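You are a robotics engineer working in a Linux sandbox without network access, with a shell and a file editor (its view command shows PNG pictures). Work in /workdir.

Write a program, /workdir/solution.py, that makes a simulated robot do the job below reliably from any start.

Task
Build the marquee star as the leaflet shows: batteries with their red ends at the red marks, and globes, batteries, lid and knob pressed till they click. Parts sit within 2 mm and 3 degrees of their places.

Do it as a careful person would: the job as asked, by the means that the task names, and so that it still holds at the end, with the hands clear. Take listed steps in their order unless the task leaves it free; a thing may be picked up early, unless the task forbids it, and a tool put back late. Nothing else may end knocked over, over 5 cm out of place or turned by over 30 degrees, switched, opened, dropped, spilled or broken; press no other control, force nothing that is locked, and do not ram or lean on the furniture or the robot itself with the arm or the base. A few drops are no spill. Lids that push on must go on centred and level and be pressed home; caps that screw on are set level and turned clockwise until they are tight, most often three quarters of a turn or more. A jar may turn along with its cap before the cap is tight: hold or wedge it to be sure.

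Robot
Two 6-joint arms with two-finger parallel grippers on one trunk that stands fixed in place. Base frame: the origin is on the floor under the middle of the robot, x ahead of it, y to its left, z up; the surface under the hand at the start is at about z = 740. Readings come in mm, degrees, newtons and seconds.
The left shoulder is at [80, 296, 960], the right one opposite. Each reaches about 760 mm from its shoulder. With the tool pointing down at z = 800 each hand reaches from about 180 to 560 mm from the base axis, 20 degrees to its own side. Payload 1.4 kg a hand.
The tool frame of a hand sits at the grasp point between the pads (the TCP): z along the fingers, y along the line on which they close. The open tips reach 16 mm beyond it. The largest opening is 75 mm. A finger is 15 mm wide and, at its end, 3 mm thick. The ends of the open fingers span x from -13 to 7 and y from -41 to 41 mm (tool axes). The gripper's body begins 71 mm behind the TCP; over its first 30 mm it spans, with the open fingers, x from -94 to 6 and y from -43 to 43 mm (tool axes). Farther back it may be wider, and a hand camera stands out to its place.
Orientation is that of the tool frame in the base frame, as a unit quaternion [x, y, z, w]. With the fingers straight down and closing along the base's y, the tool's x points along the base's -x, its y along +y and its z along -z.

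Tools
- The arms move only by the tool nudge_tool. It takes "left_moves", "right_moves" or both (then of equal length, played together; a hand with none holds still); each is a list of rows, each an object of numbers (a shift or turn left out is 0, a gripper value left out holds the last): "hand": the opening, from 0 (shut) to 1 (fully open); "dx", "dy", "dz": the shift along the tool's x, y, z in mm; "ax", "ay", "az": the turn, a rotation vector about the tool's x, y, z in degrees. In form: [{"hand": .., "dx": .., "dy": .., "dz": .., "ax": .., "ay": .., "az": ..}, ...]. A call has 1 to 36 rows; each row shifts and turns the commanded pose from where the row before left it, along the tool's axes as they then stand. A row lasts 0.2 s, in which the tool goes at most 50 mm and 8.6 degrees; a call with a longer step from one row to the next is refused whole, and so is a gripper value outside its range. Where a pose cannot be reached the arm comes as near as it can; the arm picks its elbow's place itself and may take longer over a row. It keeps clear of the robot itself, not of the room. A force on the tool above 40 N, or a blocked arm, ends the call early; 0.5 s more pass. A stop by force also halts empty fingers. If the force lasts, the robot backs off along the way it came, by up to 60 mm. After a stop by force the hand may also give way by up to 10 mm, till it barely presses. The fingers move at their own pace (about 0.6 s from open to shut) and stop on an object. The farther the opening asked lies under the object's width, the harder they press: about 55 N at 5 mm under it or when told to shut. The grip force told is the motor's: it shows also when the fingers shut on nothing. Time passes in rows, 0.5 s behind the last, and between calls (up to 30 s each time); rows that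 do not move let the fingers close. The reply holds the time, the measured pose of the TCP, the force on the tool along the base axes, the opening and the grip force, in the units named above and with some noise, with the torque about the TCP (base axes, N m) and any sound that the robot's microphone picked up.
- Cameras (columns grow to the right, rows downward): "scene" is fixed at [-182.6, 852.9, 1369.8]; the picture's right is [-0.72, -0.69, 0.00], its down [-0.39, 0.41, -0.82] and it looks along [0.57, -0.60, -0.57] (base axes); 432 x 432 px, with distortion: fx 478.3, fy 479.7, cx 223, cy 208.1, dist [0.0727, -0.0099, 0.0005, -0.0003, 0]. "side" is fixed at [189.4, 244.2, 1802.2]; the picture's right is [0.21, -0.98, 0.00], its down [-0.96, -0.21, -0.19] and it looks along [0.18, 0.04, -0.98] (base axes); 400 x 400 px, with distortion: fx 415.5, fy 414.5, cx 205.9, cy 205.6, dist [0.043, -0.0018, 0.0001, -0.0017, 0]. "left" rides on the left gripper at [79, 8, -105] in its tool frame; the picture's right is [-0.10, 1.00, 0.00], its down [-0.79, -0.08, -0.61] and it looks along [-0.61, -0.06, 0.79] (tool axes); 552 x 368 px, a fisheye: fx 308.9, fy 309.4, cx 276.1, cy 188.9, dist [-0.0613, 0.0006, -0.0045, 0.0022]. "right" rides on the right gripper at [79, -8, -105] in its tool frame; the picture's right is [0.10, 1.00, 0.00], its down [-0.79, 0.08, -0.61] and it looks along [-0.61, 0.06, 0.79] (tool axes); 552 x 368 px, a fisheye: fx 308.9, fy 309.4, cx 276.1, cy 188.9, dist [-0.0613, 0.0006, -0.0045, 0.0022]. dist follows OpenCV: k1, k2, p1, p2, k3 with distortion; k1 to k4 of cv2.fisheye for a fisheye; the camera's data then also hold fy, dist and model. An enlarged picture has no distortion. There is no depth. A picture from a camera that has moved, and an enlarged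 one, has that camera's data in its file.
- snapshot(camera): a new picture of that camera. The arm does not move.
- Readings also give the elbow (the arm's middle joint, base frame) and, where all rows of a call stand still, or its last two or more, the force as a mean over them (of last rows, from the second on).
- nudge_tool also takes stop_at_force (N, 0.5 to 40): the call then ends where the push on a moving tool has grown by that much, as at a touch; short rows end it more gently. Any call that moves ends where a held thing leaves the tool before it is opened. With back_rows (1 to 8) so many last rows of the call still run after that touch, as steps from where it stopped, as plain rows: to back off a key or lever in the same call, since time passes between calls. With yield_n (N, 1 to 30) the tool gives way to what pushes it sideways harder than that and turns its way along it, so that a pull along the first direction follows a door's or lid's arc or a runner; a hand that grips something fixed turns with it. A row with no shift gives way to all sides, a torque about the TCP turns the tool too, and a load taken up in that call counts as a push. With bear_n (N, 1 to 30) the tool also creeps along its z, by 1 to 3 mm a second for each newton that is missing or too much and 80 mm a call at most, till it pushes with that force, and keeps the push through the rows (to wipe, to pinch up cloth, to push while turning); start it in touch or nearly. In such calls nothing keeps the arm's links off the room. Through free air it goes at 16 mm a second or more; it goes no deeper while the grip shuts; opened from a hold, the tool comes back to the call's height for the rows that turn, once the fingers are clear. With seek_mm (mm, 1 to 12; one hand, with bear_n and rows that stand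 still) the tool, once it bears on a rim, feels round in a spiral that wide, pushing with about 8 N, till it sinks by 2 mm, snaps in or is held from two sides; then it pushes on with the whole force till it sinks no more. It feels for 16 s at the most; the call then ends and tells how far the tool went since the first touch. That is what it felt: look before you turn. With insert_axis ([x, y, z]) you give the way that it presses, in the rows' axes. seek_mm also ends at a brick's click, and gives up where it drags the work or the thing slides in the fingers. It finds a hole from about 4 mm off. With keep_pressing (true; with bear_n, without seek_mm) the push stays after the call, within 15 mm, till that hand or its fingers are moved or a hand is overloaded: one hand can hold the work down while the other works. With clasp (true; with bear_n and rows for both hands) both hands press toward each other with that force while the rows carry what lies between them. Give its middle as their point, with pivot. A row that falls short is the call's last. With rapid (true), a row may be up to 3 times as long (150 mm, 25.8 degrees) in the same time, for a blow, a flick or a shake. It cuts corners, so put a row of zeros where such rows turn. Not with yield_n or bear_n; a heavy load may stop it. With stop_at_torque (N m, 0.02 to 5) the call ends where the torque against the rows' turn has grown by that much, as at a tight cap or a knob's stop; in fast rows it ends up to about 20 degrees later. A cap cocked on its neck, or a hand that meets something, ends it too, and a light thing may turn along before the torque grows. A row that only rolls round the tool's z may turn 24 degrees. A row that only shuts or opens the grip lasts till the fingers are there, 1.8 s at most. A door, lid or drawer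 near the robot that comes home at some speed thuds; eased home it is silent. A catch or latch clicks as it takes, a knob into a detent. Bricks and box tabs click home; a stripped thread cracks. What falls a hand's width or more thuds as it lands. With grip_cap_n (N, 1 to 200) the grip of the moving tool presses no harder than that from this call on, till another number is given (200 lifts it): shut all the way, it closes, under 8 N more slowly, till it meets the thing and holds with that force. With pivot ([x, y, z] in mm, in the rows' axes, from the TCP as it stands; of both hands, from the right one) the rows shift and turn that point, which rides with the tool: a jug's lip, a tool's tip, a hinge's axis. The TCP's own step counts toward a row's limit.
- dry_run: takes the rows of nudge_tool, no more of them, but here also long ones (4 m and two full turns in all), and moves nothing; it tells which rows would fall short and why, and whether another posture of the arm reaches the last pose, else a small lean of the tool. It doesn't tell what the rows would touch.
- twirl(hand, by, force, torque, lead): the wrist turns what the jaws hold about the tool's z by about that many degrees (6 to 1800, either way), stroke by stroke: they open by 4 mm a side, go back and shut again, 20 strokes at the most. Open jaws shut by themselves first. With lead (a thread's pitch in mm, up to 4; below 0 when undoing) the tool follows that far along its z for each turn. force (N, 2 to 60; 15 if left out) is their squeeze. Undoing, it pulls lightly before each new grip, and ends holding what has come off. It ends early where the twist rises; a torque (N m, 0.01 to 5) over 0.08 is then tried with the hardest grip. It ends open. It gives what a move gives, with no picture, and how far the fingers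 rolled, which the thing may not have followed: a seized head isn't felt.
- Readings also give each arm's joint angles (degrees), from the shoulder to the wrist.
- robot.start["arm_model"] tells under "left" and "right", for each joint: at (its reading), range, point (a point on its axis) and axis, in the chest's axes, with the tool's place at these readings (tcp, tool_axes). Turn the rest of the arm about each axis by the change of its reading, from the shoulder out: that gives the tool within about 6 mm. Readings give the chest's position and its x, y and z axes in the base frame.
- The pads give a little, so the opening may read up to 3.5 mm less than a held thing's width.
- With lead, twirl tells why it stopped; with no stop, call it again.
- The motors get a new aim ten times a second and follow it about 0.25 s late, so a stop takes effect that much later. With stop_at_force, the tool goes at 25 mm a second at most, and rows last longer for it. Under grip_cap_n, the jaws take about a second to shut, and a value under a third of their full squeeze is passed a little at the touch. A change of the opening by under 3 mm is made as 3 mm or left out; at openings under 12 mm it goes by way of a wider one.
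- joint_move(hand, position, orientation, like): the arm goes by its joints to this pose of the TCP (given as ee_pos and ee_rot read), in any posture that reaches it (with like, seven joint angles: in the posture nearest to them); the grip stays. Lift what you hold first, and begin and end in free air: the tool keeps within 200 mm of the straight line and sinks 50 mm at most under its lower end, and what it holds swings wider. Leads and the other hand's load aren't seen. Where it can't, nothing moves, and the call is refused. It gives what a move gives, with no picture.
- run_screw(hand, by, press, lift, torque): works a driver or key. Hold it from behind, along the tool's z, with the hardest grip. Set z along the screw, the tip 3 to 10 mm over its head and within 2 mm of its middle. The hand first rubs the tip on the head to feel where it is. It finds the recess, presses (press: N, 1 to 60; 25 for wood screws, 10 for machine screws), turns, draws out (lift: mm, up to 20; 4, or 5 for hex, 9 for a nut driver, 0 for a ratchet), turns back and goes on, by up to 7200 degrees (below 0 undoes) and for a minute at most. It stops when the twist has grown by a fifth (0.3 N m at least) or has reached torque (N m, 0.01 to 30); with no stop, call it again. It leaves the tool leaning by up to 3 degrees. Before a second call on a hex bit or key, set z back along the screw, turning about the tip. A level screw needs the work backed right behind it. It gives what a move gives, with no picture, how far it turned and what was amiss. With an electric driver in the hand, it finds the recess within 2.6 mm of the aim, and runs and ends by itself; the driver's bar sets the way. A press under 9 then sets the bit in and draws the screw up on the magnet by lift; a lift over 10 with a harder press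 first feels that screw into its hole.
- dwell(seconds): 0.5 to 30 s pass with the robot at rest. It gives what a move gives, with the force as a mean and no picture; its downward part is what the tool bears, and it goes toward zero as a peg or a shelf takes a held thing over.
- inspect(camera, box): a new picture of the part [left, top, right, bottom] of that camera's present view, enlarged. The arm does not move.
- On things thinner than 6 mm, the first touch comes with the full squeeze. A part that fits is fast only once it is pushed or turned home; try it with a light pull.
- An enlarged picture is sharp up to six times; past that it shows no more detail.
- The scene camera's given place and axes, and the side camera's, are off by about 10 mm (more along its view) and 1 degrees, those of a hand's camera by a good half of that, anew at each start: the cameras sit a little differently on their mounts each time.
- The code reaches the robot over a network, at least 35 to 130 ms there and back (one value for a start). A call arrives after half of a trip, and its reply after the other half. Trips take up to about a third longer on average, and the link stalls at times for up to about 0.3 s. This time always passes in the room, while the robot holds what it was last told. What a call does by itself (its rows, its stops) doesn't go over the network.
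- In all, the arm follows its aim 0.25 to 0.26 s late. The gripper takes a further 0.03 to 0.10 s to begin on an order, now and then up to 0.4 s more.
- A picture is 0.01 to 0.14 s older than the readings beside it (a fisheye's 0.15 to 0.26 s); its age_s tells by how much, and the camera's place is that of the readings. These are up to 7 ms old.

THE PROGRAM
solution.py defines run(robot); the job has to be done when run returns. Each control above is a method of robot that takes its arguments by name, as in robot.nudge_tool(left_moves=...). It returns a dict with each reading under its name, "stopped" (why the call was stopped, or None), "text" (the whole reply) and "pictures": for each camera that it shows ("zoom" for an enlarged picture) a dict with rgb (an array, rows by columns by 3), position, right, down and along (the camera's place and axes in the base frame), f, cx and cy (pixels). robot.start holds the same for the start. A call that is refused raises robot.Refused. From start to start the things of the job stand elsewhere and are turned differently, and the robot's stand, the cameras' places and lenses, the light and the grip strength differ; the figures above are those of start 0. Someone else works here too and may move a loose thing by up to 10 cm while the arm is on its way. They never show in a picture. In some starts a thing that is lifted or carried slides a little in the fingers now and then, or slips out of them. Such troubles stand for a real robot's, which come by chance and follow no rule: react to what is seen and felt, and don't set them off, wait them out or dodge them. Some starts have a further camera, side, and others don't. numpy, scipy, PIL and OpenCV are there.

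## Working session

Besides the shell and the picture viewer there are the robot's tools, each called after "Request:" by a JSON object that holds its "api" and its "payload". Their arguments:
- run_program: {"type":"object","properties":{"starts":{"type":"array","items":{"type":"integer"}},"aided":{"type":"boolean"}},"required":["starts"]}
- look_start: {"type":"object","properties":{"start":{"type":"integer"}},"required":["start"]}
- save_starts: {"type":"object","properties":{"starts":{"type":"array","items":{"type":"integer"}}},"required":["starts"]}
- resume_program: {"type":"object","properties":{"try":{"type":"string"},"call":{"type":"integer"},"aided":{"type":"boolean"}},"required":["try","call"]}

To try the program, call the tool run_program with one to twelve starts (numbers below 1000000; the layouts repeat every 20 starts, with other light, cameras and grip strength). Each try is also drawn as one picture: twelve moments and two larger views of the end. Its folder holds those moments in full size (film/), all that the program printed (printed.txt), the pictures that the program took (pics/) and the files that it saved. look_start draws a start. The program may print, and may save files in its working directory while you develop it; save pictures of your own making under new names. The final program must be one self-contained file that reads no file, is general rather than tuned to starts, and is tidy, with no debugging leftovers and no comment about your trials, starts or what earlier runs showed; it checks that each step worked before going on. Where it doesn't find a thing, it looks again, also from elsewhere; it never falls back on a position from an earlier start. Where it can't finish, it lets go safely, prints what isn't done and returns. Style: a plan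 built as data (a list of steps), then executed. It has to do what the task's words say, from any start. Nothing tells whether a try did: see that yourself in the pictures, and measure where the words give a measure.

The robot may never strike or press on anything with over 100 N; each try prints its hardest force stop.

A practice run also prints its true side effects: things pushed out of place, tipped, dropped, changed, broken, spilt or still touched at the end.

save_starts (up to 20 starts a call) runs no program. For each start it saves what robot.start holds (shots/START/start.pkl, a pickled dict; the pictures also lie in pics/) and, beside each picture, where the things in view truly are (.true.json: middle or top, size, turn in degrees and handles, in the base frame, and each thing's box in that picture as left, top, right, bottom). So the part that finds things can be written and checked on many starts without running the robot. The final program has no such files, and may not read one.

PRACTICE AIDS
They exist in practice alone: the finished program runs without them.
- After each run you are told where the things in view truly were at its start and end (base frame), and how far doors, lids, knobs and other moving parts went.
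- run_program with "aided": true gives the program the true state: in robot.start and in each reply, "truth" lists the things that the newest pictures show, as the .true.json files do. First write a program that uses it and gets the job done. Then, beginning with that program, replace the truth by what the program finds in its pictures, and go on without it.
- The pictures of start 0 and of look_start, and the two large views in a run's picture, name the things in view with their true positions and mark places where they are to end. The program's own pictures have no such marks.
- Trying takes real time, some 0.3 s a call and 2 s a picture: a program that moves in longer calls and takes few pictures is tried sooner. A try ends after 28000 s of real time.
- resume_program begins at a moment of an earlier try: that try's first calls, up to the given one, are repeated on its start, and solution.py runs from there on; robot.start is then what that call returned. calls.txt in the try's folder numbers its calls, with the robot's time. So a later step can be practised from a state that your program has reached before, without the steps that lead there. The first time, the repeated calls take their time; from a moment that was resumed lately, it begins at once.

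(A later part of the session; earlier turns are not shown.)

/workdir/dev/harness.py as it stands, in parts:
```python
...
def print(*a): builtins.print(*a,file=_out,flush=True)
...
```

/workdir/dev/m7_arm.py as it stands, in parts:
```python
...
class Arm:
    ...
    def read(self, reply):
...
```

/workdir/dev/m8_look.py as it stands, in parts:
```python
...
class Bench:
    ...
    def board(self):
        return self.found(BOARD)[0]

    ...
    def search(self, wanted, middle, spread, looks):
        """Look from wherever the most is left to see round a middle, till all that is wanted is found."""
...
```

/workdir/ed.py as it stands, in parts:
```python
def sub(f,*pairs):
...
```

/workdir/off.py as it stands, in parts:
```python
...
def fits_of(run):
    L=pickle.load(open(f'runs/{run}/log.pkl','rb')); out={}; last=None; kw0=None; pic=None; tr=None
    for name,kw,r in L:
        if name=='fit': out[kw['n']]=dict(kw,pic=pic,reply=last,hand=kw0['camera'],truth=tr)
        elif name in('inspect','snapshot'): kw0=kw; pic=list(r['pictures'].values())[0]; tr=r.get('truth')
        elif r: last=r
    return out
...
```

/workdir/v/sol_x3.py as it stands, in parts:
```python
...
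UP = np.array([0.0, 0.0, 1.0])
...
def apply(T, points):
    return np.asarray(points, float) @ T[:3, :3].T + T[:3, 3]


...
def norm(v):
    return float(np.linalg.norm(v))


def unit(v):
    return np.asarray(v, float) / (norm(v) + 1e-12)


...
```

```bash
cd /workdir && cat dev/harness.py dev/x1.py build.py ed.py lg.sh tr.sh ins.py mont.py off.py; cat tplan.py; free -m
```

```text
# ---- dev harness
import builtins, pickle, time, traceback
np.set_printoptions(precision=2, suppress=True, linewidth=220)
_out=open('out.txt','w'); _n=[0]; _log=[]; _t=[0.0]; _t0=time.time()
def print(*a): builtins.print(*a,file=_out,flush=True)
_run=run
def note(text, fit=None):
    tag=''
    if fit is not None and fit.length:
        view,camera=fit.shot; _n[0]+=1; tag=f' [f{_n[0]:03d}]'
        im=(255*(view.image/255.)**0.7).astype(np.uint8)[:,:,::-1].copy()
        for u,ok in zip(view.project(apply(inv(camera)@fit.place,fit.outline.points)),fit.good): cv2.circle(im,tuple(np.int32((u+.5)*8-4)),7,(0,255,0) if ok else (0,0,255),-1,cv2.LINE_AA,3)
        cv2.putText(im,text[:60],(3,im.shape[0]-6),cv2.FONT_HERSHEY_SIMPLEX,0.5,(0,255,255),1,cv2.LINE_AA)
        cv2.imwrite(f'f{_n[0]:03d}.jpg',im,[cv2.IMWRITE_JPEG_QUALITY,85])
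        _log.append(('fit',dict(n=_n[0],text=text,camera=camera,place=fit.place,call=_calls[0]),None))
    print(f'{_calls[0]:4d} {_t[0]:6.1f} {text}{tag}')
_calls=[0]
class _Spy:
    def __init__(s,r): s._r=r; s.start=r.start; s.Refused=r.Refused
    def __getattr__(s,name):
        def f(**kw):
            r=getattr(s._r,name)(**kw); _calls[0]+=1; _t[0]=r.get('time_s',_t[0])
            _log.append((name,kw,{k:(v if k!='pictures' else {a:{c:d for c,d in b.items() if c!='rgb'}|dict(jpg=cv2.imencode('.jpg',b['rgb'],[cv2.IMWRITE_JPEG_QUALITY,95,cv2.IMWRITE_JPEG_SAMPLING_FACTOR,cv2.IMWRITE_JPEG_SAMPLING_FACTOR_444])[1]) for a,b in v.items()}) for k,v in r.items()}))
            odd=[l for l in r['text'].split('\n') if not l.startswith(('time_s','left_','right_','chest','left j','right j')) and 'of its own' not in l]
            odd=[l for l in odd if not l.startswith('truth')]
            if odd and name=='nudge_tool': note('REPLY '+' / '.join(odd))
            return r
        return f
_KINDS={k.name:k for k in [*STOCK,HOLDERS,STAND]}
def dump(bench,name='state'):
    bench.arms[0].robot.dwell(seconds=0.5)
    arms=[{k:v for k,v in vars(a).items() if k not in('robot','load','lens')}|dict(lens=vars(a.lens)|dict(image=None),load=a.load and (bench.things.index(a.load[0]),a.load[1])) for a in bench.arms]
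    pickle.dump(dict(things=[(t.kind.name,t.place,t.seat) for t in bench.things],arms=arms,calls=_calls[0]),open(name+'.pkl','wb'))
    note(f'CHECKPOINT {name}')
def restore(robot):
    import base64
    sts=[pickle.loads(base64.b64decode(x)) for x in _STATE]; S=robot.start
    def off(st):
        if 'left_ee_pos' in S: return sum(norm(tool_at(d['name'],d['readings'])[:3,3]-S[d['name']+'_ee_pos']) for d in st['arms'])
        return min(norm((tool_at(d['name'],d['readings'])@d['told_mount'])[:3,3]-p['position']) for d in st['arms'] for p in S['pictures'].values())
    st=min(sts,key=off); print('restored, off',off(st)); b=Builder.__new__(Builder); b.things=[]; b.lost=[]; b.arms=[]; b.cleared=True; _calls[0]=st['calls']
    for n,p,s in st['things']: t=Thing(_KINDS[n],p); t.seat=s; b.things.append(t)
    for d in st['arms']:
        a=Arm.__new__(Arm); a.trim=0.0; a.failures=[]; a.clicks=0; vars(a).update(d); a.robot=robot; a.lens=View.__new__(View); vars(a.lens).update(d['lens']); a.load=d['load'] and (b.things[d['load'][0]],d['load'][1]); b.arms.append(a)
    return b
def run(robot):
    try: main(_Spy(robot))
    except BaseException: print(traceback.format_exc()); builtins.print(traceback.format_exc().strip().split('\n')[-1])
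    print('real',time.time()-_t0,'cpu',time.process_time())
    pickle.dump(_log,open('log.pkl','wb'))
def main(robot):
    if _STATE: b=restore(robot)
    else:
        b=Builder(robot); b.survey(); dump(b,'c0')
        for t in b.things: print(t.kind.name,t.position,'yaw %.0f'%heading(t.place[:3,0]),'axis',t.place[:3,2])
    try:
        for i in ORDER:
            step=PLAN[i]
            if any(norm(t.seat[:3,3]-step.seat[:3,3])<6 and t.kind is step.kind for t in b.seated()): continue
            b.carry_out(step); note(f'DONE {i} {step.title}'); dump(b,f'c{i+1}')
    finally:
        b.withdraw()
    builtins.print('all steps done')
ORDER=range(12)
import sys,glob,base64,pickle
s=''.join(open(f).read() for f in sorted(glob.glob('dev/m[0-9]*.py')))
if len(sys.argv)>1:
    s+=open('dev/harness.py').read()+open(f'dev/{sys.argv[1]}.py').read()
    raws=[open(f'runs/{f}.pkl','rb').read() for f in sys.argv[2:]]
    s+=f'\n_STATE={[base64.b64encode(raw) for raw in raws]!r}\n'
    for f,raw in zip(sys.argv[2:],raws): print(f,'resume at call',pickle.loads(raw)['calls'])
open('solution.py','w').write(s); compile(s,'solution.py','exec'); print(len(s.splitlines()),'lines')
import builtins,symtable
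_t=symtable.symtable(s,'s','exec'); defs=set(dir(builtins))|{x.get_name() for x in _t.get_symbols() if x.is_assigned() or x.is_imported() or x.is_namespace()}
def walk(tb):
    for x in tb.get_symbols():
        if x.is_global() and x.is_referenced() and x.get_name() not in defs: print('UNDEFINED',x.get_name(),tb.get_name())
    for c in tb.get_children(): walk(c)
walk(_t)
def sub(f,*pairs):
    import glob
    f=glob.glob(f'dev/{f}*.py')[0] if not f.endswith('.py') else f
    s=open(f).read()
    for a,b in zip(pairs[::2],pairs[1::2]):
        assert a in s,(f,a)
        s=s.replace(a,b)
    open(f,'w').write(s)
#!/bin/bash
# lg.sh run [from-pattern] 
sed -n "/${2:-.}/,\$p" runs/$1/out.txt | cut -c1-${3:-150} | grep -v "^ *File\|^    [a-z~]\|^ *~"
#!/bin/bash
# tr.sh run : troubles in short
for d in runs/$1*; do echo "== $d"; grep -v "^ *[0-9]* *[0-9.]* \(  \|[a-zL]\|CHECK\)" $d/out.txt | grep -v "yaw.*axis\|^ *File\|^    \|^$\|heard: snap$\|Traceback\|first touch" | sed 's/^ *\([0-9]*\) *[0-9.]* DONE \([0-9]*\).*/D\2@\1/' | cut -c1-${2:-170} | uniq -c | sed 's/^ *1 //' | tr '\n' '|' ; echo; done
import re,sys,glob,numpy as np
def vec(s): return np.array([float(x) for x in s.replace(',',' ').split()])
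S=[]
for d in sorted(glob.glob(f'runs/{sys.argv[1]}*')):
    line=''; seq=[]
    for l in open(d+'/out.txt'):
        m=re.search(r'settle (\d) \[(.*?)\]',l)
        if m:
            if m[1]=='0' and seq: S.append(seq); seq=[]
            seq.append(vec(m[2]))
        if ' LEG ' in l:
            m=re.search(r'LEG (.*?): (\w+) cost (\S+) last (\w+).*put \[(.*?)\] z \[(.*?)\]',l); p,z=vec(m[5]),vec(m[6])
            sh=np.array([60,300 if m[2]=='left' else -300]); r=p[:2]-sh; R=np.linalg.norm(r); r/=R
            head=f"{d[-2:]} {l[:4]} {m[1].split()[1 if 'globe' in m[1] or 'dimmer' in m[1] or 'batt' in m[1] or 'gli' in m[1] else 0][:5]:5} {m[2][0]} c{m[3]} R{R:.0f} lean r{np.degrees(np.arcsin(z[:2]@r)):3.0f} t{np.degrees(np.arcsin(z[1]*r[0]-z[0]*r[1])):3.0f}"
        m=re.search(r'put changes.*miss \[(.*?)\]',l)
        if m: pre=vec(m[1])
        m=re.search(r'(down|bear|sought|relaxed) miss \[(.*?)\]',l)
        if m:
            v=vec(m[2])
            if m[1]=='down':
                if line: print(line)
                line=head+' pre %4.1f %4.1f'%tuple(pre[:2])
            if m[1]!='relaxed': line+=f' {m[1][0]}[%4.1f %4.1f %4.1f]'%tuple(v)
        if line and 'snap' in l: line+=' SNAP'
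        m=re.search(r'press (\d+)',l)
        if m and line: line+=' p'+m[1]
        m=re.search(r'check .*share (\S+).*off \[(.*?)\]',l)
        if m and line: line+=' chk %s '%m[1]+' '.join('%.1f'%x for x in vec(m[2]))
        if ' LEG ' in l and line: print(line); line=''
    if line: print(line)
P=np.array([np.r_[s[i],s[i+1]] for s in S for i in range(len(s)-1) if np.abs(s[i]).max()<5 and np.abs(s[i+1]).max()<5])
print('pairs',len(P),'slope',[round((P[:,k]@P[:,k+3])/(P[:,k]@P[:,k]),2) for k in range(3)],'rms',np.sqrt((P**2).mean(0)).round(2),'first',np.sqrt(np.median(np.array([s[0] for s in S])**2,0)).round(2)*1.48)
import sys, cv2, numpy as np
def mont(files, out, cols, w=None, labels=None):
    ims=[cv2.imread(f) if isinstance(f,str) else f for f in files]
    if w: ims=[cv2.resize(i,(w,int(i.shape[0]*w/i.shape[1])),interpolation=cv2.INTER_AREA if w<i.shape[1] else cv2.INTER_CUBIC) for i in ims]
    H=max(i.shape[0] for i in ims); W=max(i.shape[1] for i in ims)
    rows=(len(ims)+cols-1)//cols
    M=np.zeros((rows*H,cols*W,3),np.uint8)
    for k,i in enumerate(ims):
        r,c=divmod(k,cols); M[r*H:r*H+i.shape[0],c*W:c*W+i.shape[1]]=i
        lab=labels[k] if labels else (files[k].split('/')[-1][:-4] if isinstance(files[k],str) else str(k))
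        cv2.putText(M,lab,(c*W+3,r*H+14),cv2.FONT_HERSHEY_SIMPLEX,0.5,(0,255,255),1,cv2.LINE_AA)
    cv2.imwrite(out,M)
if __name__=='__main__':
    mont(sys.argv[4:],sys.argv[1],int(sys.argv[2]),int(sys.argv[3]) or None)
import json,glob,pickle,os,time,sys
for f in sorted(glob.glob('dev/m[0-9]*.py')): exec(compile(open(f).read(),f,'exec'))
from mont import mont
np.set_printoptions(precision=2, suppress=True, linewidth=200)
if os.path.exists('v/a.png'): os.remove('v/a.png')
def loadpic(f):
    d=json.load(open(f[:-4]+'.json')); d={k:(np.array(v) if isinstance(v,list) else v) for k,v in d.items()}
    d['rgb']=cv2.imread(f)[:,:,::-1].copy(); return d
def campose(p): return pose(p['position'],Rotation.from_matrix(np.array([p[k] for k in('right','down','along')]).T).as_matrix())
def rd(r,h): return pose(r[h+'_ee_pos'],Rotation.from_quat(r[h+'_ee_rot']).as_matrix())
def gam(im,g=0.5): return (255*(im/255.)**g).astype(np.uint8)
def draw(view,camera,fits,s=1.0,g=0.7):
    im=cv2.resize(gam(view.image,g)[:,:,::-1],None,fx=s,fy=s,interpolation=cv2.INTER_CUBIC)
    for f in fits:
        if f.length:
            for u,ok in zip(view.project(apply(inv(camera)@f.place,f.outline.points)),f.good): cv2.circle(im,tuple(np.int32((u+.5)*s*8-4)),6,(0,255,0) if ok else (0,0,255),-1,cv2.LINE_AA,3)
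    return im
def truth(s):
    th={}
    for f in glob.glob(f'shots/{s}/pics/*.true.json'):
        for x in json.load(open(f))['things']: th[(x['name'],tuple(x['centre']))]=x
    return list(th.values())
def true_things(s,tr=None):
    out=[]
    for t in tr or truth(s):
        c=np.array(t['centre']); R=rz(t['yaw']); n=t['name']; foot=t['foot_top_z'][0]
        at=lambda k,off,z: out.append(Thing(k,pose([*(c+R@[*off,0])[:2],z],R)))
        if n=='star backboard': at(BOARD,(0,25.85),740)
        elif n=='globe tray': at(TRAY,(0,0),740); at(HOLDERS,(0,0),740)
        elif n=='star tray': at(TRAY,(0,0),740)
        elif n=='glitter liner': at(LINER,(0,-9.5),c[2]-9.5)
        elif n=='star rim': at(RIM,(0,-10.3),c[2]-13)
        elif n=='battery': at(BATTERY,(0,0),c[2])
        elif n=='battery lid': at(LID,(0,0),foot)
        elif n=='dimmer knob': at(KNOB,(0,0),foot)
        elif n=='marquee leaflet': at(LEAFLET,(0,-96),740)
        elif 'shirt' in n: at(SHIRT,(0,0),740)
        elif 'globe' in n:
            R=R@ry(t['tilt']); out.append(Thing(PINK_GLOBE if 'pink' in n else WHITE_GLOBE,pose(c+R@[0,0,2.6],R)))
    return out

def read_joints(name,reply):
    angles = np.delete(reply[f'{name}_joint angles'], 2)
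    J, miss = jacobian(name, angles), reply[f'{name}_ee_pos'] - tool_at(name, angles)[:3, 3]
    return angles + J.T @ np.linalg.solve(J @ J.T + 11 * np.eye(3), miss)
def fits_of(run):
    L=pickle.load(open(f'runs/{run}/log.pkl','rb')); out={}; last=None; kw0=None; pic=None; tr=None
    for name,kw,r in L:
        if name=='fit': out[kw['n']]=dict(kw,pic=pic,reply=last,hand=kw0['camera'],truth=tr)
        elif name in('inspect','snapshot'): kw0=kw; pic=list(r['pictures'].values())[0]; tr=r.get('truth')
        elif r: last=r
    return out
def view_of(run,f):
    p=f['pic']
    if 'jpg' in p: return View(dict(p,rgb=cv2.imdecode(p['jpg'],1)))
    for q in glob.glob(f"runs/{run}/pics/*.json"):
        d=json.load(open(q))
        if 'f' in d and all(np.allclose(d[k],p[k]) for k in('f','cx','cy','position')): return View(loadpic(q[:-5]+'.png'))
exec(open('off.py').read())
class A:
    def __init__(s,n): s.name=n
    def room(s,q): return np.minimum(q-JOINT_LIMITS[0],JOINT_LIMITS[1]-q)-2
arms=[A('left'),A('right')]
SE=[(LINER,(0,0,9.4)),(RIM,(0,0,3))]+[(k,(*SOCKETS[i],29.5)) for i,k in ((0,WHITE_GLOBE),(1,PINK_GLOBE),(2,PINK_GLOBE),(3,WHITE_GLOBE),(4,WHITE_GLOBE))]+[(BATTERY,(*SLOTS[i],12.7)) for i in (1,0,2)]+[(LID,(-14,-127,13)),(KNOB,(*SHAFT,9.5))]
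tilt=lambda T:round(angle_between(T[:3,2],-UP))
for s in map(int,sys.argv[1:]):
    th=true_things(s); B=[t for t in th if t.kind is BOARD][0]; t0=time.time(); out=[]; n=0
    for kind,at in SE:
        seat=B.place@pose(at); c=[t for t in th if t.kind is kind and t.seat is None]
        if not c: out.append('MISSING '+kind.name); continue
        legs=[first_leg(arms,th,p,seat) for p in c]; i=int(np.argmin([l.cost for l in legs])); p,l=c[i],legs[i]; d=f'{kind.name[:4]} {l.cost:.0f}:'
        for k in range(4):
            if not np.isfinite(l.cost): d+='FAIL'; break
            d+=f'{l.arm.name[0].upper()}{tilt(l.take)}>{tilt(l.put)} '; n+=1
            p.place=l.put@inv(l.grasp)
            if l.last: break
            if kind in GLOBES and p.place[2,2]>0.9: p.place=pose(p.position)
            l=first_leg(arms,th,p,seat)
        p.place=seat; p.seat=at; out.append(d)
    print(s,n,'%.0fs'%(time.time()-t0),'| '.join(out),flush=True)
               total        used        free      shared  buff/cache   available
Mem:            3984         366        3547          13         300        3618
Swap:              0           0           0
```

```bash
cd /workdir && python3 - <<'E'
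exec(open('ed.py').read())
sub('ins.py',"r'(down|bear|sought|relaxed) miss","r'\\d (down|bear|sought|relaxed) miss")
E
python3 ins.py 022 | cut -c1-190; ./tr.sh 022 90 | cut -c1-1200
```

```text
t0   66 liner l c0.4 R412 lean r  0 t  0 pre -0.5  0.4 d[-0.5  0.1  0.1] b[-0.9  0.3 -0.3] chk 0.99 -0.1 0.8 1.2 0.1 -0.1 -0.2
t0   90 rim   l c0.1 R366 lean r -1 t -0 pre  0.0  0.4 d[ 0.4 -0.2  0.3] b[-1.2 -0.9 -0.7] chk 0.91 -0.5 0.1 -0.4 0.1 0.3 0.0
t0  111 globe l c0.0 R466 lean r  0 t -0 pre  0.6  0.1 d[ 0.3 -0.9  2.9] b[-0.5  0.0  2.3] p8 SNAP p13
t0  147 globe l c0.3 R436 lean r -1 t  0 pre  0.6  0.2 d[ 2.1  0.2  8.3] b[ 1.4  0.7  8.0] s[ 1.4  1.0  7.5]
t0  181 globe l c0.3 R435 lean r  0 t  0 pre -0.3 -0.5 d[-0.0 -0.3  2.1] b[-0.5  0.4  1.7] p8 SNAP p13
t0  321 globe l c0.1 R418 lean r  4 t  1 pre  0.1  0.5 d[ 0.5 -0.7  1.0] b[ 0.2  0.8  0.7] p8 SNAP p13
t0  456 globe l c0.1 R368 lean r  3 t  3 pre  0.3 -0.3 d[ 0.1 -0.0  1.1] b[-0.5  1.6  0.8] p8 SNAP p13
t1  102 liner l c0.1 R324 lean r  0 t  0 pre -0.2 -0.4 d[-0.4 -0.4 -0.1] b[-0.6 -0.3 -0.3] chk 0.94 0.0 -0.5 1.0 -0.1 0.2 0.1
t1  125 rim   l c0.0 R315 lean r  0 t  0 pre -0.1 -0.1 d[ 0.3 -0.4 -0.7] b[-0.3 -1.0 -1.2] chk 0.86 -0.1 0.0 -0.3 0.0 0.3 -0.4
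t1  159 globe l c0.0 R377 lean r  0 t  0 pre  0.1  0.1 d[ 0.1 -0.6  1.7] b[ 0.3  0.7  1.4] p8 SNAP p13
t1  180 globe l c3.6 R322 lean r 34 t -6 pre  0.2 -0.5 d[ 0.6 -0.5  0.6] b[ 0.2  0.5  0.3] p8 SNAP p13
t1  203 globe r c0.8 R503 lean r 12 t-15 pre  0.1 -0.3 d[ 0.3  0.1  1.4] b[ 0.9 -1.1  1.1] p8 SNAP p13
t1  236 globe l c0.2 R275 lean r  0 t  0 pre -0.6 -0.3 d[-0.1 -0.8  1.5] b[ 0.1  0.6  1.4] p8 SNAP p13
t1  275 globe l c0.2 R296 lean r  8 t -6 pre  0.6 -0.5 d[ 0.7 -0.5  1.1] b[ 0.7  0.2  1.0] p8 SNAP p13
t1  299 batte l c1.5 R202 lean r -0 t -0 pre -0.0  0.2 d[-0.1  0.3  8.6] chk 0.82 0.0 -1.0 9.0 2.8 0.3 -0.1 p8 SNAP p13
t1  328 batte l c1.5 R220 lean r -5 t -2 pre -0.1 -0.2 d[-0.2 -0.1  8.7] chk 0.95 0.1 -0.3 7.4 0.3 -1.1 -0.6 p8 SNAP p13
t2   72 liner l c0.0 R472 lean r  0 t  0 pre  0.5  0.5 d[ 0.7 -0.1  0.1] b[ 0.4  1.2 -0.7] chk 1.00 -0.5 -0.5 0.7 -0.2 0.1 -0.1
t2  100 rim   l c0.0 R450 lean r -1 t -0 pre  0.1  0.1 d[ 0.6 -1.3 -2.8] b[-0.1 -0.4 -5.4] chk 0.82 -0.8 0.1 -0.9 1.2 -0.1 -0.2
t2  123 globe r c4.6 R611 lean r 34 t 25 pre -0.6 -0.4 d[ 2.0  2.1  8.0] b[ 2.4  1.0  6.9] s[ 4.7  1.1  5.5]
t3   74 liner l c0.0 R481 lean r  0 t  0 pre -0.2  0.3 d[ 0.8 -0.2  0.1] b[ 0.5  1.4 -1.1] chk 0.99 -0.4 -0.6 0.7 -0.3 0.1 0.0
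t3   97 rim   l c0.0 R433 lean r  0 t -0 pre -0.1  0.7 d[ 1.1  0.7 -3.7] b[-0.2  1.0 -6.0] chk 0.79 0.6 -0.1 -0.6 0.0 -0.1 0.2
t3  135 globe r c7.3 R621 lean r 35 t 30 pre -0.1  0.2 d[ 1.0  1.3  5.9] b[ 0.2 -1.0 -0.7] p8 SNAP p13
t3  174 globe l c0.1 R474 lean r  5 t  0 pre -0.3  0.2 d[ 0.3 -0.0  1.6] b[ 0.3  0.4  0.5] p8 SNAP p13
t4  103 liner l c0.0 R416 lean r  0 t  0 pre  0.1 -0.3 d[ 0.9 -0.4  0.2] b[ 0.5 -0.4 -0.4] chk 0.99 0.3 -0.5 1.2 0.1 -0.2 0.2
t4  127 rim   l c0.1 R385 lean r  0 t -0 pre -0.6  0.0 d[ 0.0 -0.1 -0.5] b[-1.2 -0.9 -1.2] chk 0.93 -0.3 0.3 -0.4 -0.0 0.4 -0.1
t4  173 globe l c0.1 R470 lean r -1 t -0 pre -0.3  0.1 d[ 0.3  0.3  1.8] b[-0.0  1.9  0.9] p8 SNAP p13
t4  194 globe l c1.9 R423 lean r 28 t -9 pre -0.3  0.2 d[-0.2  0.5  1.3] b[-0.9  1.8  0.7] p8 SNAP p13
t4  247 globe l c0.1 R442 lean r  4 t  2 pre -0.2 -0.2 d[ 0.4  0.1  1.1] b[ 0.1  0.6  0.4] p8 SNAP p13
t4  297 globe l c0.9 R368 lean r  8 t 18 pre -1.0 -0.3 d[-0.5 -0.2  1.4] b[-1.1 -0.0  1.1] p8 SNAP p13
t4  361 globe l c0.1 R379 lean r  3 t -4 pre  0.6  0.2 d[ 0.4  0.3  1.1] b[ 0.0  0.6  0.8] p8 SNAP p13
t4  382 batte l c0.6 R288 lean r  1 t -6 pre  0.2 -0.6 d[-0.3 -0.4  7.7] chk 0.93 0.8 -0.9 5.9 0.0 -1.0 -0.0 p8 SNAP p13
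t4  408 batte l c1.1 R305 lean r  6 t  1 pre  0.3 -0.0 d[-0.9  0.1  8.1] chk 0.95 0.1 -1.1 7.5 -0.9 -0.2 -0.5 p8 SNAP p13
t4  434 batte l c2.5 R270 lean r  0 t  0 pre -0.6 -0.2 d[-0.5 -0.5  8.3] chk 0.96 0.1 -0.8 7.7 -0.0 -2.0 -0.5 p8 SNAP p13
t4  462 lid   l c0.8 R287 lean r  3 t-18 pre  0.3  0.1 d[ 0.5  0.4  0.9] b[ 0.4  1.1  0.8] p8 SNAP p13
t4  483 knob  r c3.4 R564 lean r 24 t  0 pre  0.4  0.1 d[ 2.0  4.1  8.3] b[ 2.1  3.4  7.6] s[ 3.7  3.4  6.8]
t4  516 knob  r c1.7 R563 lean r 27 t -9 pre  0.2  0.2 d[ 2.7  5.2  8.2] b[ 2.7  4.3  7.3] s[ 4.2  4.7  7.1] SNAP
t6   79 liner l c0.7 R519 lean r 18 t -4 pre -0.1 -0.6 d[ 0.2 -0.6 -1.0] b[ 0.3  0.5 -1.5] chk 0.98 0.4 0.2 1.3 0.3 0.3 -0.0
t6  100 rim   l c0.1 R477 lean r -0 t -1 pre  0.6  0.1 d[ 0.7 -0.6 -1.5] b[-0.5  0.5 -4.2] chk 0.93 0.4 -0.3 -0.4 0.1 0.3 -0.0
t6  123 globe l c6.7 R564 lean r 24 t-35 pre -0.3 -0.0 d[ 3.3 -1.6  7.7] b[ 3.4 -1.2  7.0] s[ 5.3  0.2  6.2]
t6  256 globe l c4.5 R576 lean r 28 t  5 pre  0.6 -0.0 d[ 6.3 -3.1  8.9] b[ 5.8 -2.6  8.1] s[ 7.9 -2.4  7.5]
t6  290 globe l c4.6 R576 lean r 28 t  5 pre  0.3  0.3 d[-0.3  0.6  2.9] b[-1.1  0.8  1.7] p8 SNAP p13
t6  345 globe l c0.5 R508 lean r 15 t  2 pre  0.6  0.7 d[ 1.6 -0.7  1.9] b[ 1.7 -0.2  0.9] p8 SNAP p13
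t6  402 globe r c1.8 R566 lean r 29 t -7 pre  0.7 -0.2 d[ 5.9  3.5  8.3] b[ 6.2  2.5  7.6] s[ 7.5  3.0  6.8]
t6  431 globe r c1.8 R565 lean r 28 t -7 pre  0.0 -0.4 d[ 0.5  0.5  2.1] b[-0.1 -0.2  0.8] p8 SNAP p13
t6  468 globe l c0.2 R462 lean r  0 t  5 pre  0.5 -0.9 d[ 0.5 -0.5  0.7] b[ 0.4  0.8  0.1] p8 SNAP p13
pairs 96 slope [np.float64(0.01), np.float64(-0.03), np.float64(0.2)] rms [1.3  0.99 1.67 1.08 0.86 1.49] first [0.8584 0.8288 0.9028]
== runs/022_start0
D0@89|D1@110|D2@132|pink globe on the left: the hand does not get to its place|D3@209| 233  532.8 REPLY stopped in row 8 (right hand): the held thing left the tool; the command|pink globe on the right: stopped in row 8 (right hand): the held thing left the tool; the |pink globe on the right: the pink globe is not where it was|D4@346| 366  908.1 REPLY left hand out of reach, approached as far as the arm can: row 6 (row 6: |white globe at the lower left: the arm fell short| 380  943.1 REPLY left hand out of reach, approached as far as the arm can: row 7 (row 7: |white globe at the lower left: the arm fell short| 394  977.4 REPLY left hand out of reach, approached as far as the arm can: row 8 (row 8: |white globe at the lower left: the arm fell short| 408 1012.4 REPLY left hand out of reach, approached as far as the arm can: row 7 (row 7: |white globe at the lower left: the arm fell short| 421 1044.7 REPLY left hand out of reach, approached as far as the arm can: row 7 (row 7: |white globe at the lower left: the arm fell short|white globe at the lower left: the white globe is not where it was|D5@479|     14 white globe at the lower right: no hand can get at the white globe|<run_path>.
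== runs/022_start1
D0@124|D1@145|D2@179|D3@199|D4@223|D5@259|D6@298|D7@327|D8@351|     13 lower battery: the battery is not in the hand as it should be|<run_path>.Trouble: it takes too many tries|real 2281.852400302887 cpu 195.648240084|
== runs/022_start2
D0@99|D1@120|white globe at the top: the white globe sits awkwardly in the hand|white globe at the top: the backboard is not where it was|white globe at the top: the backboard is not in sight|white globe at the top: the backboard is not where it was|white globe at the top: the backboard is not in sight|white globe at the top: the backboard is not where it was|white globe at the top: the backboard is not in sight|white globe at the top: the backboard is not where it was|white globe at the top: the backboard is not in sight|white globe at the top: the backboard is not where it was|white globe at the top: the backboard is not in sight|white globe at the top: the backboard is not where it was|<run_path>.Trouble: it takes too many tries|real 1284.8869335651398 cpu 157.875886898|
== runs/022_start3
D0@96|D1@119|D2@158|D3@196| 218  521.1 REPLY stopped in row 34 (right hand): the held thing left the tool; the comman|pink globe on the right: stopped in row 34 (right hand): the held thing left the tool; the|     12 pink globe on the right: no hand can get at the pink globe|<run_path>.Trouble: it takes too many tries|real 867.4014530181885 cpu 118.814671699|
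== runs/022_start4
D0@126|D1@145|D2@193|D3@214|D4@268|white globe at the lower left: no hand can get at the white globe|D5@323|white globe at the lower right: no hand can get at the white globe|D6@381|D7@407|D8@433|D9@461|D10@482|     14 dimmer knob: the hand does not get to its place|      3 withdrawing: the hand does not get to its place|<run_path>.Trouble: it takes too many tries|real 2588.884789943695 cpu 172.73107151|
== runs/022_start6
D0@99|D1@122|white globe at the top: the hand does not get to its place|      4 white globe at the top: the white globe is not in the hand as it should be|white globe at the top: the white globe is not where it was|white globe at the top: the hand does not get to its place|D2@312|D3@371|pink globe on the right: the hand does not get to its place|D4@455|D5@494|     14 white globe at the lower right: no hand can get at the white globe|<run_path>.Trouble: it takes too many tries|real 2327.4046654701233 cpu 274.661960191|
```

View /workdir/start0/pics/000_scene.png

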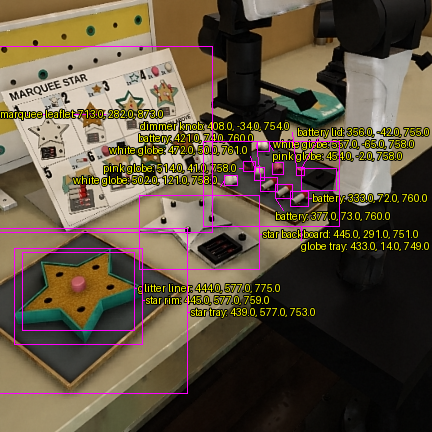

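```bash
cd /workdir && cat > te.py <<'E'
exec(open('off.py').read())
F=fits_of('022_start6')
for n,f in F.items():
    if f['text'].startswith('held') and f['truth']:
        print(n,f['text']); print(f['truth'] if isinstance(f['truth'],str) else [t for t in f['truth']][:12]); print(f['pic'].keys()); break
E
python3 te.py | cut -c1-3000; ./lg.sh 022_start6 "DONE 1" 200 | head -60
```

```text
50 held liner share 0.92 length 523 off [ 0.16  0.07 -0.56 -0.01 -0.01 -0.53] in tool [ 2.77 -0.06 23.42]
[{'name': 'star backboard', 'centre': [511.0, 83.0, 751.0], 'size': [206.0, 268.0, 22.0], 'yaw': -85.0, 'tilt': 0, 'foot_top_z': [740.0, 762.0]}, {'name': 'glitter liner', 'centre': [540.0, 77.0, 802.0], 'size': [189.0, 180.0, 19.0], 'yaw': -157.0, 'tilt': 0, 'foot_top_z': [792.0, 812.0]}, {'name': 'star rim', 'centre': [437.0, 365.0, 759.0], 'size': [205.0, 195.0, 26.0], 'yaw': 71.0, 'tilt': 0, 'foot_top_z': [746.0, 772.0]}, {'name': 'white globe', 'centre': [561.0, -114.0, 761.0], 'size': [25.0, 24.0, 30.0], 'yaw': -79.0, 'tilt': 0, 'foot_top_z': [746.0, 775.0]}, {'name': 'pink globe', 'centre': [545.0, -189.0, 758.0], 'size': [25.0, 24.0, 30.0], 'yaw': 29.0, 'tilt': 90, 'foot_top_z': [746.0, 770.0]}, {'name': 'white globe', 'centre': [616.0, -233.0, 759.0], 'size': [25.0, 24.0, 30.0], 'yaw': -134.0, 'tilt': 96, 'foot_top_z': [745.0, 772.0]}, {'name': 'white globe', 'centre': [514.0, -135.0, 758.0], 'size': [25.0, 24.0, 30.0], 'yaw': 57.0, 'tilt': 90, 'foot_top_z': [746.0, 770.0]}, {'name': 'pink globe', 'centre': [495.0, -291.0, 758.0], 'size': [25.0, 24.0, 30.0], 'yaw': 141.0, 'tilt': 90, 'foot_top_z': [746.0, 770.0]}, {'name': 'battery', 'centre': [373.0, -160.0, 760.0], 'size': [50.0, 14.0, 14.0], 'yaw': -79.0, 'tilt': 9, 'foot_top_z': [752.0, 768.0]}, {'name': 'battery',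 'centre': [416.0, -152.0, 760.0], 'size': [50.0, 14.0, 14.0], 'yaw': -79.0, 'tilt': 9, 'foot_top_z': [752.0, 768.0]}, {'name': 'battery', 'centre': [459.0, -143.0, 760.0], 'size': [50.0, 14.0, 14.0], 'yaw': -79.0, 'tilt': 9, 'foot_top_z': [752.0, 768.0]}, {'name': 'battery lid', 'centre': [406.0, -263.0, 755.0], 'size': [70.0, 57.0, 18.0], 'yaw': 87.0, 'tilt': 0, 'foot_top_z': [746.0, 764.0]}]
dict_keys(['position', 'right', 'down', 'along', 'f', 'cx', 'cy', 'age_s', 'jpg'])
 122  248.2 DONE 1 rim round the liner
 123  252.1 CHECKPOINT c2
 123  252.1 LEG white globe at the top: left cost 6.7 last True w 24.6 take [ 554.34 -111.05  771.62] z [ 0.58 -0.41 -0.71] put [587.4   98.81 778.79] z [ 0.18 -0.69 -0.7 ]
 125  265.4 neck 22.5 tilt 0 bearing 24 upright 22.5 rival 9.1
 125  265.4 sight white globe share 0.68 length 70 off [  0.36   5.22  -0.2    0.     0.   -21.  ] at [ 557.85 -111.97  762.93] axis [0. 0. 1.] error 0.7 hue 0.10 [f061]
 125  265.4 take changes by [ 3.26  1.26 -3.92 -0.   -0.    0.  ] cost 4.8
 126  269.6    settle 0 [ 0.77 -1.06  2.92] turn 0.42
 127  271.4 gripped width 23.0 for 24.6 miss [ 0.7  -1.07  2.29] force [-1.2   1.11  1.79]
 128  274.0 lifted width 23.0 force [ 0.8 -1.6 -1. ]
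 130  278.6 board share 0.92 length 956 off [ 0.55 -1.2  -0.45 -0.26  0.06  0.06] [f062]
 131  278.6 held white globe share 0.88 length 76 off [ 0.39 -0.58 -0.24 -0.07  0.18  0.97] in tool [ 2.63  0.   13.84] [f063]
 131  278.6 seat share 0.75 length 85 off [ 0.71  0.04 -0.31  0.01 -0.02 -0.1 ] [f064]
 131  278.6 put changes by [-3.66 -1.41 -1.01 -0.28  0.08  0.29] cost 2.4 miss [ 1.3   0.86 35.65] turn 0.4
 132  282.9    settle 0 [-0.53 -0.13  0.24] turn 0.33
 133  282.9 held white globe share 0.80 length 73 off [ 0.15 -0.29 -0.3   4.76  2.18 -0.4 ] in tool [ 2.61 -0.01 14.28] [f065]
 133  282.9 seat share 0.63 length 103 off [ 0.27  0.18 -0.54  0.04 -0.03 -0.05] [f066]
 133  282.9 put changes by [ 1.47  0.2  -0.04  0.3  -5.25 -0.36] cost 2.9 miss [-0.92  1.42 12.52] turn 5.5
 134  286.4    settle 0 [0.1  0.35 1.32] turn 0.26
 135  286.4 held white globe share 0.69 length 73 off [-0.03  0.12  0.17 -2.39 -1.02 -0.15] in tool [ 2.55  0.02 14.08] [f067]
 135  286.4 seat share 0.58 length 86 off [ 1.01 -0.43 -0.29  0.03 -0.04  0.21] [f068]
 135  286.4 put changes by [-0.57 -0.1   0.33 -0.21  2.58  0.26] cost 2.6 miss [ 0.21 -0.32 13.52] turn 2.8
 136  289.6    settle 0 [-0.33  0.3  -0.1 ] turn 0.23
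 137  289.6 held white globe share 0.76 length 69 off [-0.05 -0.02 -0.   -0.83 -0.65 -0.33] in tool [ 2.56 -0.03 14.08] [f069]
 137  289.6 seat share 0.60 length 88 off [ 0.25 -0.51 -0.24  0.    0.    0.01] [f070]
 137  289.6 put changes by [-0.27  0.08  0.05  0.09  1.05 -0.09] cost 2.5 miss [-0.26 -0.   11.9 ] turn 1.3
 138  291.9 down miss [ 3.34 -1.58  7.74] force [-1.8  0.9  4.8]
 139  293.3 bear miss [ 3.35 -1.17  7.05] force [-0.1   1.1   8.01]
 140  310.1 REPLY the left tool went since the first touch: [0.1, -0.5, -0.3]
 140  310.1 sought miss [5.32 0.18 6.15] force [-1.63  1.44  9.28]
 141  311.4 relaxed miss [5.31 0.1  6.16] force [-1.63  0.39  8.56]
 143  313.0 board share 0.74 length 680 off [-3.17  0.04 -2.23 -0.31  0.1   0.23] [f071]
 144  313.0 held white globe share 0.68 length 54 off [-0.1   0.12  0.02  2.19  0.61 -0.16] in tool [ 2.35 -0.07 14.4 ] [f072]
 144  313.0 seat share 0.67 length 87 off [ 0.45  0.3   0.63 -0.24  0.15 -0.03] [f073]
 144  313.0 put changes by [ 2.94  1.22 -1.9   0.6  -1.9  -0.67] cost 2.9 miss [ 5.19 -3.45  8.14] turn 4.6
 145  316.8    settle 0 [-2.59  5.18 -5.84] turn 2.41
 146  319.6    settle 1 [-3.12  5.33 -5.51] turn 1.94
 147  322.4    settle 2 [-3.45  5.09 -5.21] turn 1.90
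 148  325.2    settle 3 [-2.35  3.65 -5.25] turn 1.47
 149  328.0    settle 4 [-1.07  2.23 -5.27] turn 0.27
white globe at the top: the hand does not get to its place
 152  339.6    settle 0 [-0.56  0.55 -2.79] turn 0.18
 153  341.2    touch 5.1 force [-0.9  1.5  0.9]
 154  342.8    touch 0.6 force [-4.9  4.7  3.9]
 154  342.8 set down miss [ 1.72 -1.33 -1.32] force [-4.9  4.7  3.9]
 156  347.8 LEG white globe at the top: left cost 6.6 last True w 24.6 take [ 553.19 -108.26  772.09] z [ 0.54 -0.45 -0.71] put [580.74  90.72 777.95] z [ 0.7   0.06 -0.71]
 158  358.8 neck 24.3 tilt 0 bearing 24 upright 24.3 rival 7.3
 158  358.8 sight white globe share 0.72 length 67 off [-0.81  0.59 -0.65  0.    0.   24.  ] at [ 558.88 -113.13  762.95] axis [0. 0. 1.] error 0.7 hue 0.10 [f074]
 158  358.8 take changes by [ 0.71 -0.07 -0.71 -0.   -0.    0.  ] cost 4.8
 159  363.0    settle 0 [-1.1  -0.28 -0.13] turn 0.34
 160  364.8 gripped width 23.0 for 24.6 miss [-0.82  0.11 -0.15] force [-0.34  0.37  1.22]
 161  367.4 lifted width 23.0 force [-0.2  0.5 -1.7]
 163  371.8 board share 0.15 length 895 off [ 0.49  0.13 -2.11  0.06  0.7  -3.05] [f075]
 164  371.8 board widely share 0.90 length 737 off [23.24 -0.59 -3.18  0.27  0.08 -8.82] [f076]
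 166  371.8 held white globe share 0.00 length 0 off [0. 0. 0. 0. 0. 0.] in tool [-0.56  0.01 12.38]
 166  371.8 slipped? share 0.00 length 0 off [  0.05  -0.11   0.5  -17.99  -8.75   0.01]
white globe at the top: the white globe is not in the hand as it should be
 169  382.7    settle 0 [-0.79  0.4  -2.35] turn 0.41
 170  384.3    touch 5.3 force [0.  0.1 1.6]
 171  385.9    touch 0.5 force [-5.   3.2  3.9]
 171  385.9 set down miss [ 0.48 -0.65 -1.14] force [-5.   3.2  3.9]
```

```bash
cd /workdir && python3 mont.py v/a.png 3 500 runs/022_start6/f0{62,63,64,66,69,70}.jpg
```

```text
(no output)
```

View /workdir/v/a.png

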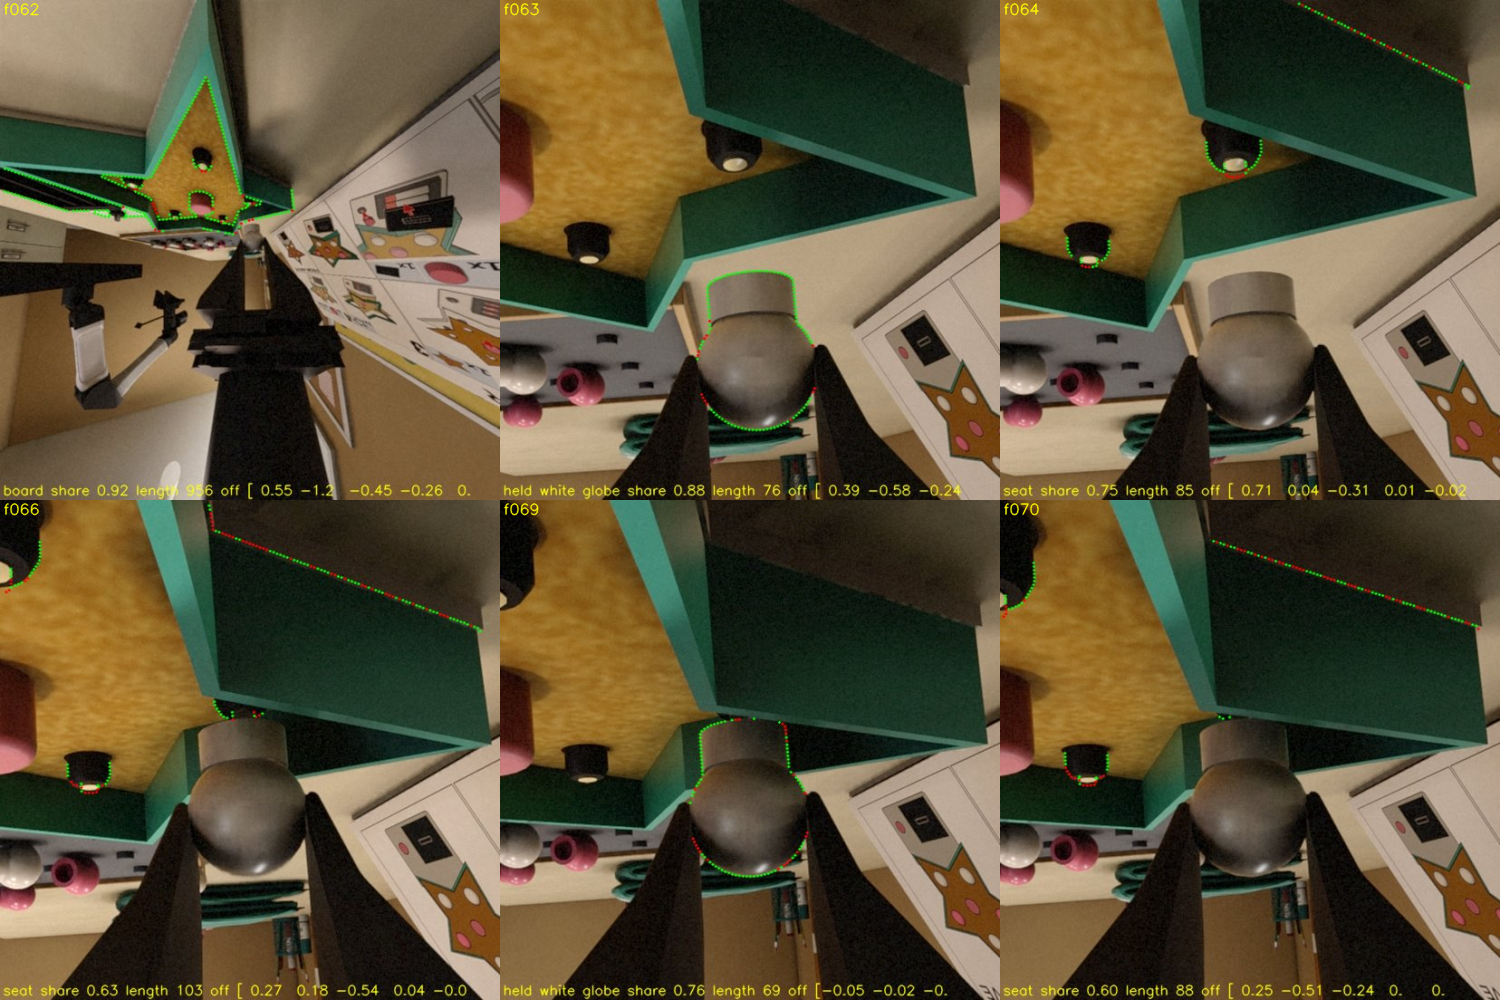

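```bash
cd /workdir && cat > te.py <<'E'
exec(open('off.py').read())
import re
def true_part(tr,name,near):
    c=[t for t in tr if t['name']==name]
    return min(c,key=lambda t:norm(np.array(t['centre'])-near)) if c else None
for run in sorted(glob.glob(f'runs/{sys.argv[1]}*')):
    run=run[5:]; F=fits_of(run); lines=open(f'runs/{run}/out.txt').read().split('\n')
    held=board=None; hist=[]
    for l in lines:
        m=re.search(r'\[f(\d+)\]',l)
        if m:
            f=F[int(m[1])]; t=f['text']
            if t.startswith('held'): held=f
            if t.startswith('board') : board=f; board0=f
            if t.startswith('seat') and float(t.split()[2])>0.6: board=f
        m=re.search(r'\d down miss \[(.*?)\]',l)
        if m and ('globe' in held['text'] or 'knob' in held['text']):
            name=held['text'][5:].split(' share')[0]; name='dimmer knob' if name=='knob' else name
            P=held['place']; centre=apply(P,[0,0,-2.65] if 'globe' in name else [0,0,8])
            tp=true_part(held['truth'],name,centre); tb=true_part(held['truth'],'star backboard',centre)
            if not tp or not tb: print('no truth'); continue
            ep=centre-tp['centre']
            eb=apply(board['place'],[0,-25.85,11])-tb['centre']; eb0=apply(board0['place'],[0,-25.85,11])-tb['centre']
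            s=unit(centre-held['camera'][:3,3]); h=unit(s*[1,1,0]); side=np.cross(UP,h); M=np.array([h,side,UP])
            print(run[-2:],l[:4],name[:5],'elev %2.0f'%np.degrees(np.arcsin(-s[2])),'part',(M@ep).round(1),'board',(M@eb0).round(1),'seat',(M@eb).round(1),'rel',(M@(ep-eb)).round(1),'rel0',(M@(ep-eb0)).round(1),'down',(M@np.array(m[1].split(),float)).round(1))
E
python3 te.py 022
```

```text
t0  124 white elev 57 part [1.9 0.2 0.5] board [ 2.  -0.1 -1.3] seat [ 2.8 -0.2 -0.5] rel [-0.9  0.4  1.1] rel0 [-0.1  0.3  1.8] down [-0.7 -0.6  2.9]
t0  163 pink  elev 56 part [-0.5  2.4 -0.1] board [ 0.3  2.4 -0.6] seat [ 0.3  2.6 -0.6] rel [-0.8 -0.3  0.5] rel0 [-0.8 -0.   0.5] down [1.9 0.9 8.3]
t0  201 pink  elev 57 part [-0.4  2.2  0.5] board [-0.2  2.  -1.3] seat [-0.6  3.1 -0.2] rel [ 0.2 -0.8  0.7] rel0 [-0.2  0.2  1.8] down [ 0.1 -0.3  2.1]
t0  338 pink  elev 53 part [ 0.9  0.9 -0.1] board [ 0.9  1.4 -0.5] seat [ 1.   2.1 -0.1] rel [-0.1 -1.3 -0.1] rel0 [-0.  -0.6  0.4] down [ 0.6 -0.6  1. ]
t0  471 white elev 50 part [1.9 0.9 0.6] board [ 2.5  1.2 -0.3] seat [ 2.2  1.5 -0.1] rel [-0.3 -0.6  0.7] rel0 [-0.6 -0.3  0.9] down [ 0.  -0.   1.1]
t1  171 white elev 58 part [ 1.4 -2.1 -0.4] board [ 1.9 -2.  -2.4] seat [ 2.1 -2.3 -1.1] rel [-0.7  0.2  0.7] rel0 [-0.5 -0.1  2. ] down [-0.5 -0.3  1.7]
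t1  191 pink  elev 25 part [ 2.   2.3 -3. ] board [ 2.1  1.7 -3.2] seat [ 1.9  2.2 -3. ] rel [ 0.1  0.1 -0.1] rel0 [-0.1  0.6  0.2] down [ 0.8 -0.1  0.6]
t1  215 pink  elev 34 part [ 3.3 -0.1 -0.4] board [ 2.6  0.4 -0.7] seat [ 2.6  0.5 -0.7] rel [ 0.6 -0.6  0.3] rel0 [ 0.7 -0.5  0.4] down [0.3 0.  1.4]
t1  251 white elev 57 part [ 1.5 -1.2 -0.9] board [ 2.7 -0.9 -2.3] seat [ 2.2 -1.  -1.5] rel [-0.7 -0.2  0.7] rel0 [-1.2 -0.3  1.4] down [-0.6 -0.4  1.5]
t1  290 white elev 49 part [ 0.2  1.9 -0. ] board [ 0.5  1.7 -1.6] seat [ 0.   1.  -0.8] rel [0.2 0.9 0.7] rel0 [-0.3  0.2  1.5] down [0.7 0.5 1.1]
t2  145 white elev  5 part [-0.1  1.4 -2.3] board [ 0.6  0.9 -1.4] seat [ 1.1  1.9 -2.1] rel [-1.2 -0.5 -0.2] rel0 [-0.7  0.5 -0.9] down [ 2.5 -1.5  8. ]
t3  150 white elev  7 part [ 3.2  0.5 -1.6] board [ 2.1  0.7 -0.8] seat [ 3.3  0.4 -1.6] rel [-0.2  0.1  0. ] rel0 [ 1.1 -0.2 -0.7] down [ 1.4 -0.9  5.9]
t3  188 pink  elev 53 part [ 1.9  0.8 -1. ] board [ 2.   1.2 -1.5] seat [ 2.3  1.4 -1.4] rel [-0.4 -0.5  0.3] rel0 [-0.1 -0.4  0.4] down [0.3 0.  1.6]
t4  185 white elev 55 part [-0.8 -0.4  0.4] board [ 0.4 -0.2 -0.4] seat [ 0.7 -0.2 -0.2] rel [-1.5 -0.2  0.6] rel0 [-1.2 -0.2  0.8] down [ 0.4 -0.2  1.8]
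t4  206 pink  elev 27 part [-0.7 -0.8  0.4] board [-0.8 -0.8 -0.6] seat [ 0.  -0.1 -0.4] rel [-0.7 -0.7  0.8] rel0 [0.1 0.  1.1] down [-0.4  0.3  1.3]
t4  260 pink  elev 51 part [-0.2 -0.3 -0.3] board [ 0.1  0.2 -0.3] seat [ 0.3  0.2 -0.3] rel [-0.5 -0.4 -0.1] rel0 [-0.4 -0.5 -0. ] down [0.4 0.  1.1]
t4  315 white elev 39 part [0.8 0.3 0.8] board [ 1.3  1.1 -0.4] seat [1.7 1.  0.1] rel [-1.  -0.7  0.7] rel0 [-0.5 -0.8  1.2] down [-0.4  0.3  1.4]
t4  373 white elev 50 part [ 0.1 -1.2  1.2] board [ 0.9 -0.5 -0.3] seat [ 1.  -0.3  0.4] rel [-0.9 -0.9  0.9] rel0 [-0.8 -0.7  1.5] down [-0.1  0.5  1.1]
t4  497 dimme elev 29 part [-0.1  3.2 -0.4] board [-0.8  2.4 -1.1] seat [-0.2  2.6 -1.4] rel [0.1 0.6 1. ] rel0 [0.6 0.8 0.7] down [ 4.6 -0.   8.3]
t4  531 dimme elev 27 part [-1.5  2.2  0.3] board [-2.4  1.4 -0.4] seat [-1.9  2.  -1.2] rel [0.5 0.2 1.5] rel0 [0.9 0.8 0.7] down [5.6 1.9 8.2]
t6  138 white elev  9 part [-0.6 -2.5 -0.7] board [-0.3 -2.1 -0.3] seat [ 0.7 -2.  -1.2] rel [-1.2 -0.5  0.5] rel0 [-0.3 -0.4 -0.4] down [2.3 2.9 7.7]
t6  272 white elev 28 part [-3.7  0.4 -0.4] board [-0.4  0.3 -1.4] seat [-1.  -0.2 -0.9] rel [-2.7  0.5  0.6] rel0 [-3.3  0.   1.1] down [ 6.9 -1.3  9. ]
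t6  304 white elev 30 part [-3.4  0.1 -0.7] board [-0.6  0.5 -1.4] seat [-0.6 -0.1 -1.4] rel [-2.9  0.3  0.7] rel0 [-2.8 -0.4  0.7] down [-0.4  0.5  2.8]
t6  363 pink  elev 41 part [-0.4  0.5 -1.1] board [-0.7  0.1 -2. ] seat [-2.6  0.8 -2. ] rel [ 2.2 -0.3  0.9] rel0 [0.3 0.4 0.9] down [ 1.7 -0.3  1.9]
t6  413 pink  elev 29 part [-1.5  1.5 -1.6] board [-0.9  1.2 -2.3] seat [-0.6  1.4 -2.2] rel [-0.9  0.1  0.6] rel0 [-0.6  0.3  0.8] down [6.7 1.2 8.3]
t6  447 pink  elev 33 part [-1.5  2.  -1.6] board [-1.2  2.  -1.8] seat [-1.2  2.4 -1.6] rel [-0.4 -0.4  0.1] rel0 [-0.3 -0.   0.2] down [0.6 0.2 2.1]
t6  486 white elev 50 part [-0.1  0.7 -0.8] board [ 1.1  1.3 -1. ] seat [ 0.1  1.6 -0.4] rel [-0.1 -0.9 -0.4] rel0 [-1.2 -0.7  0.3] down [-0.1 -0.7  0.7]
```

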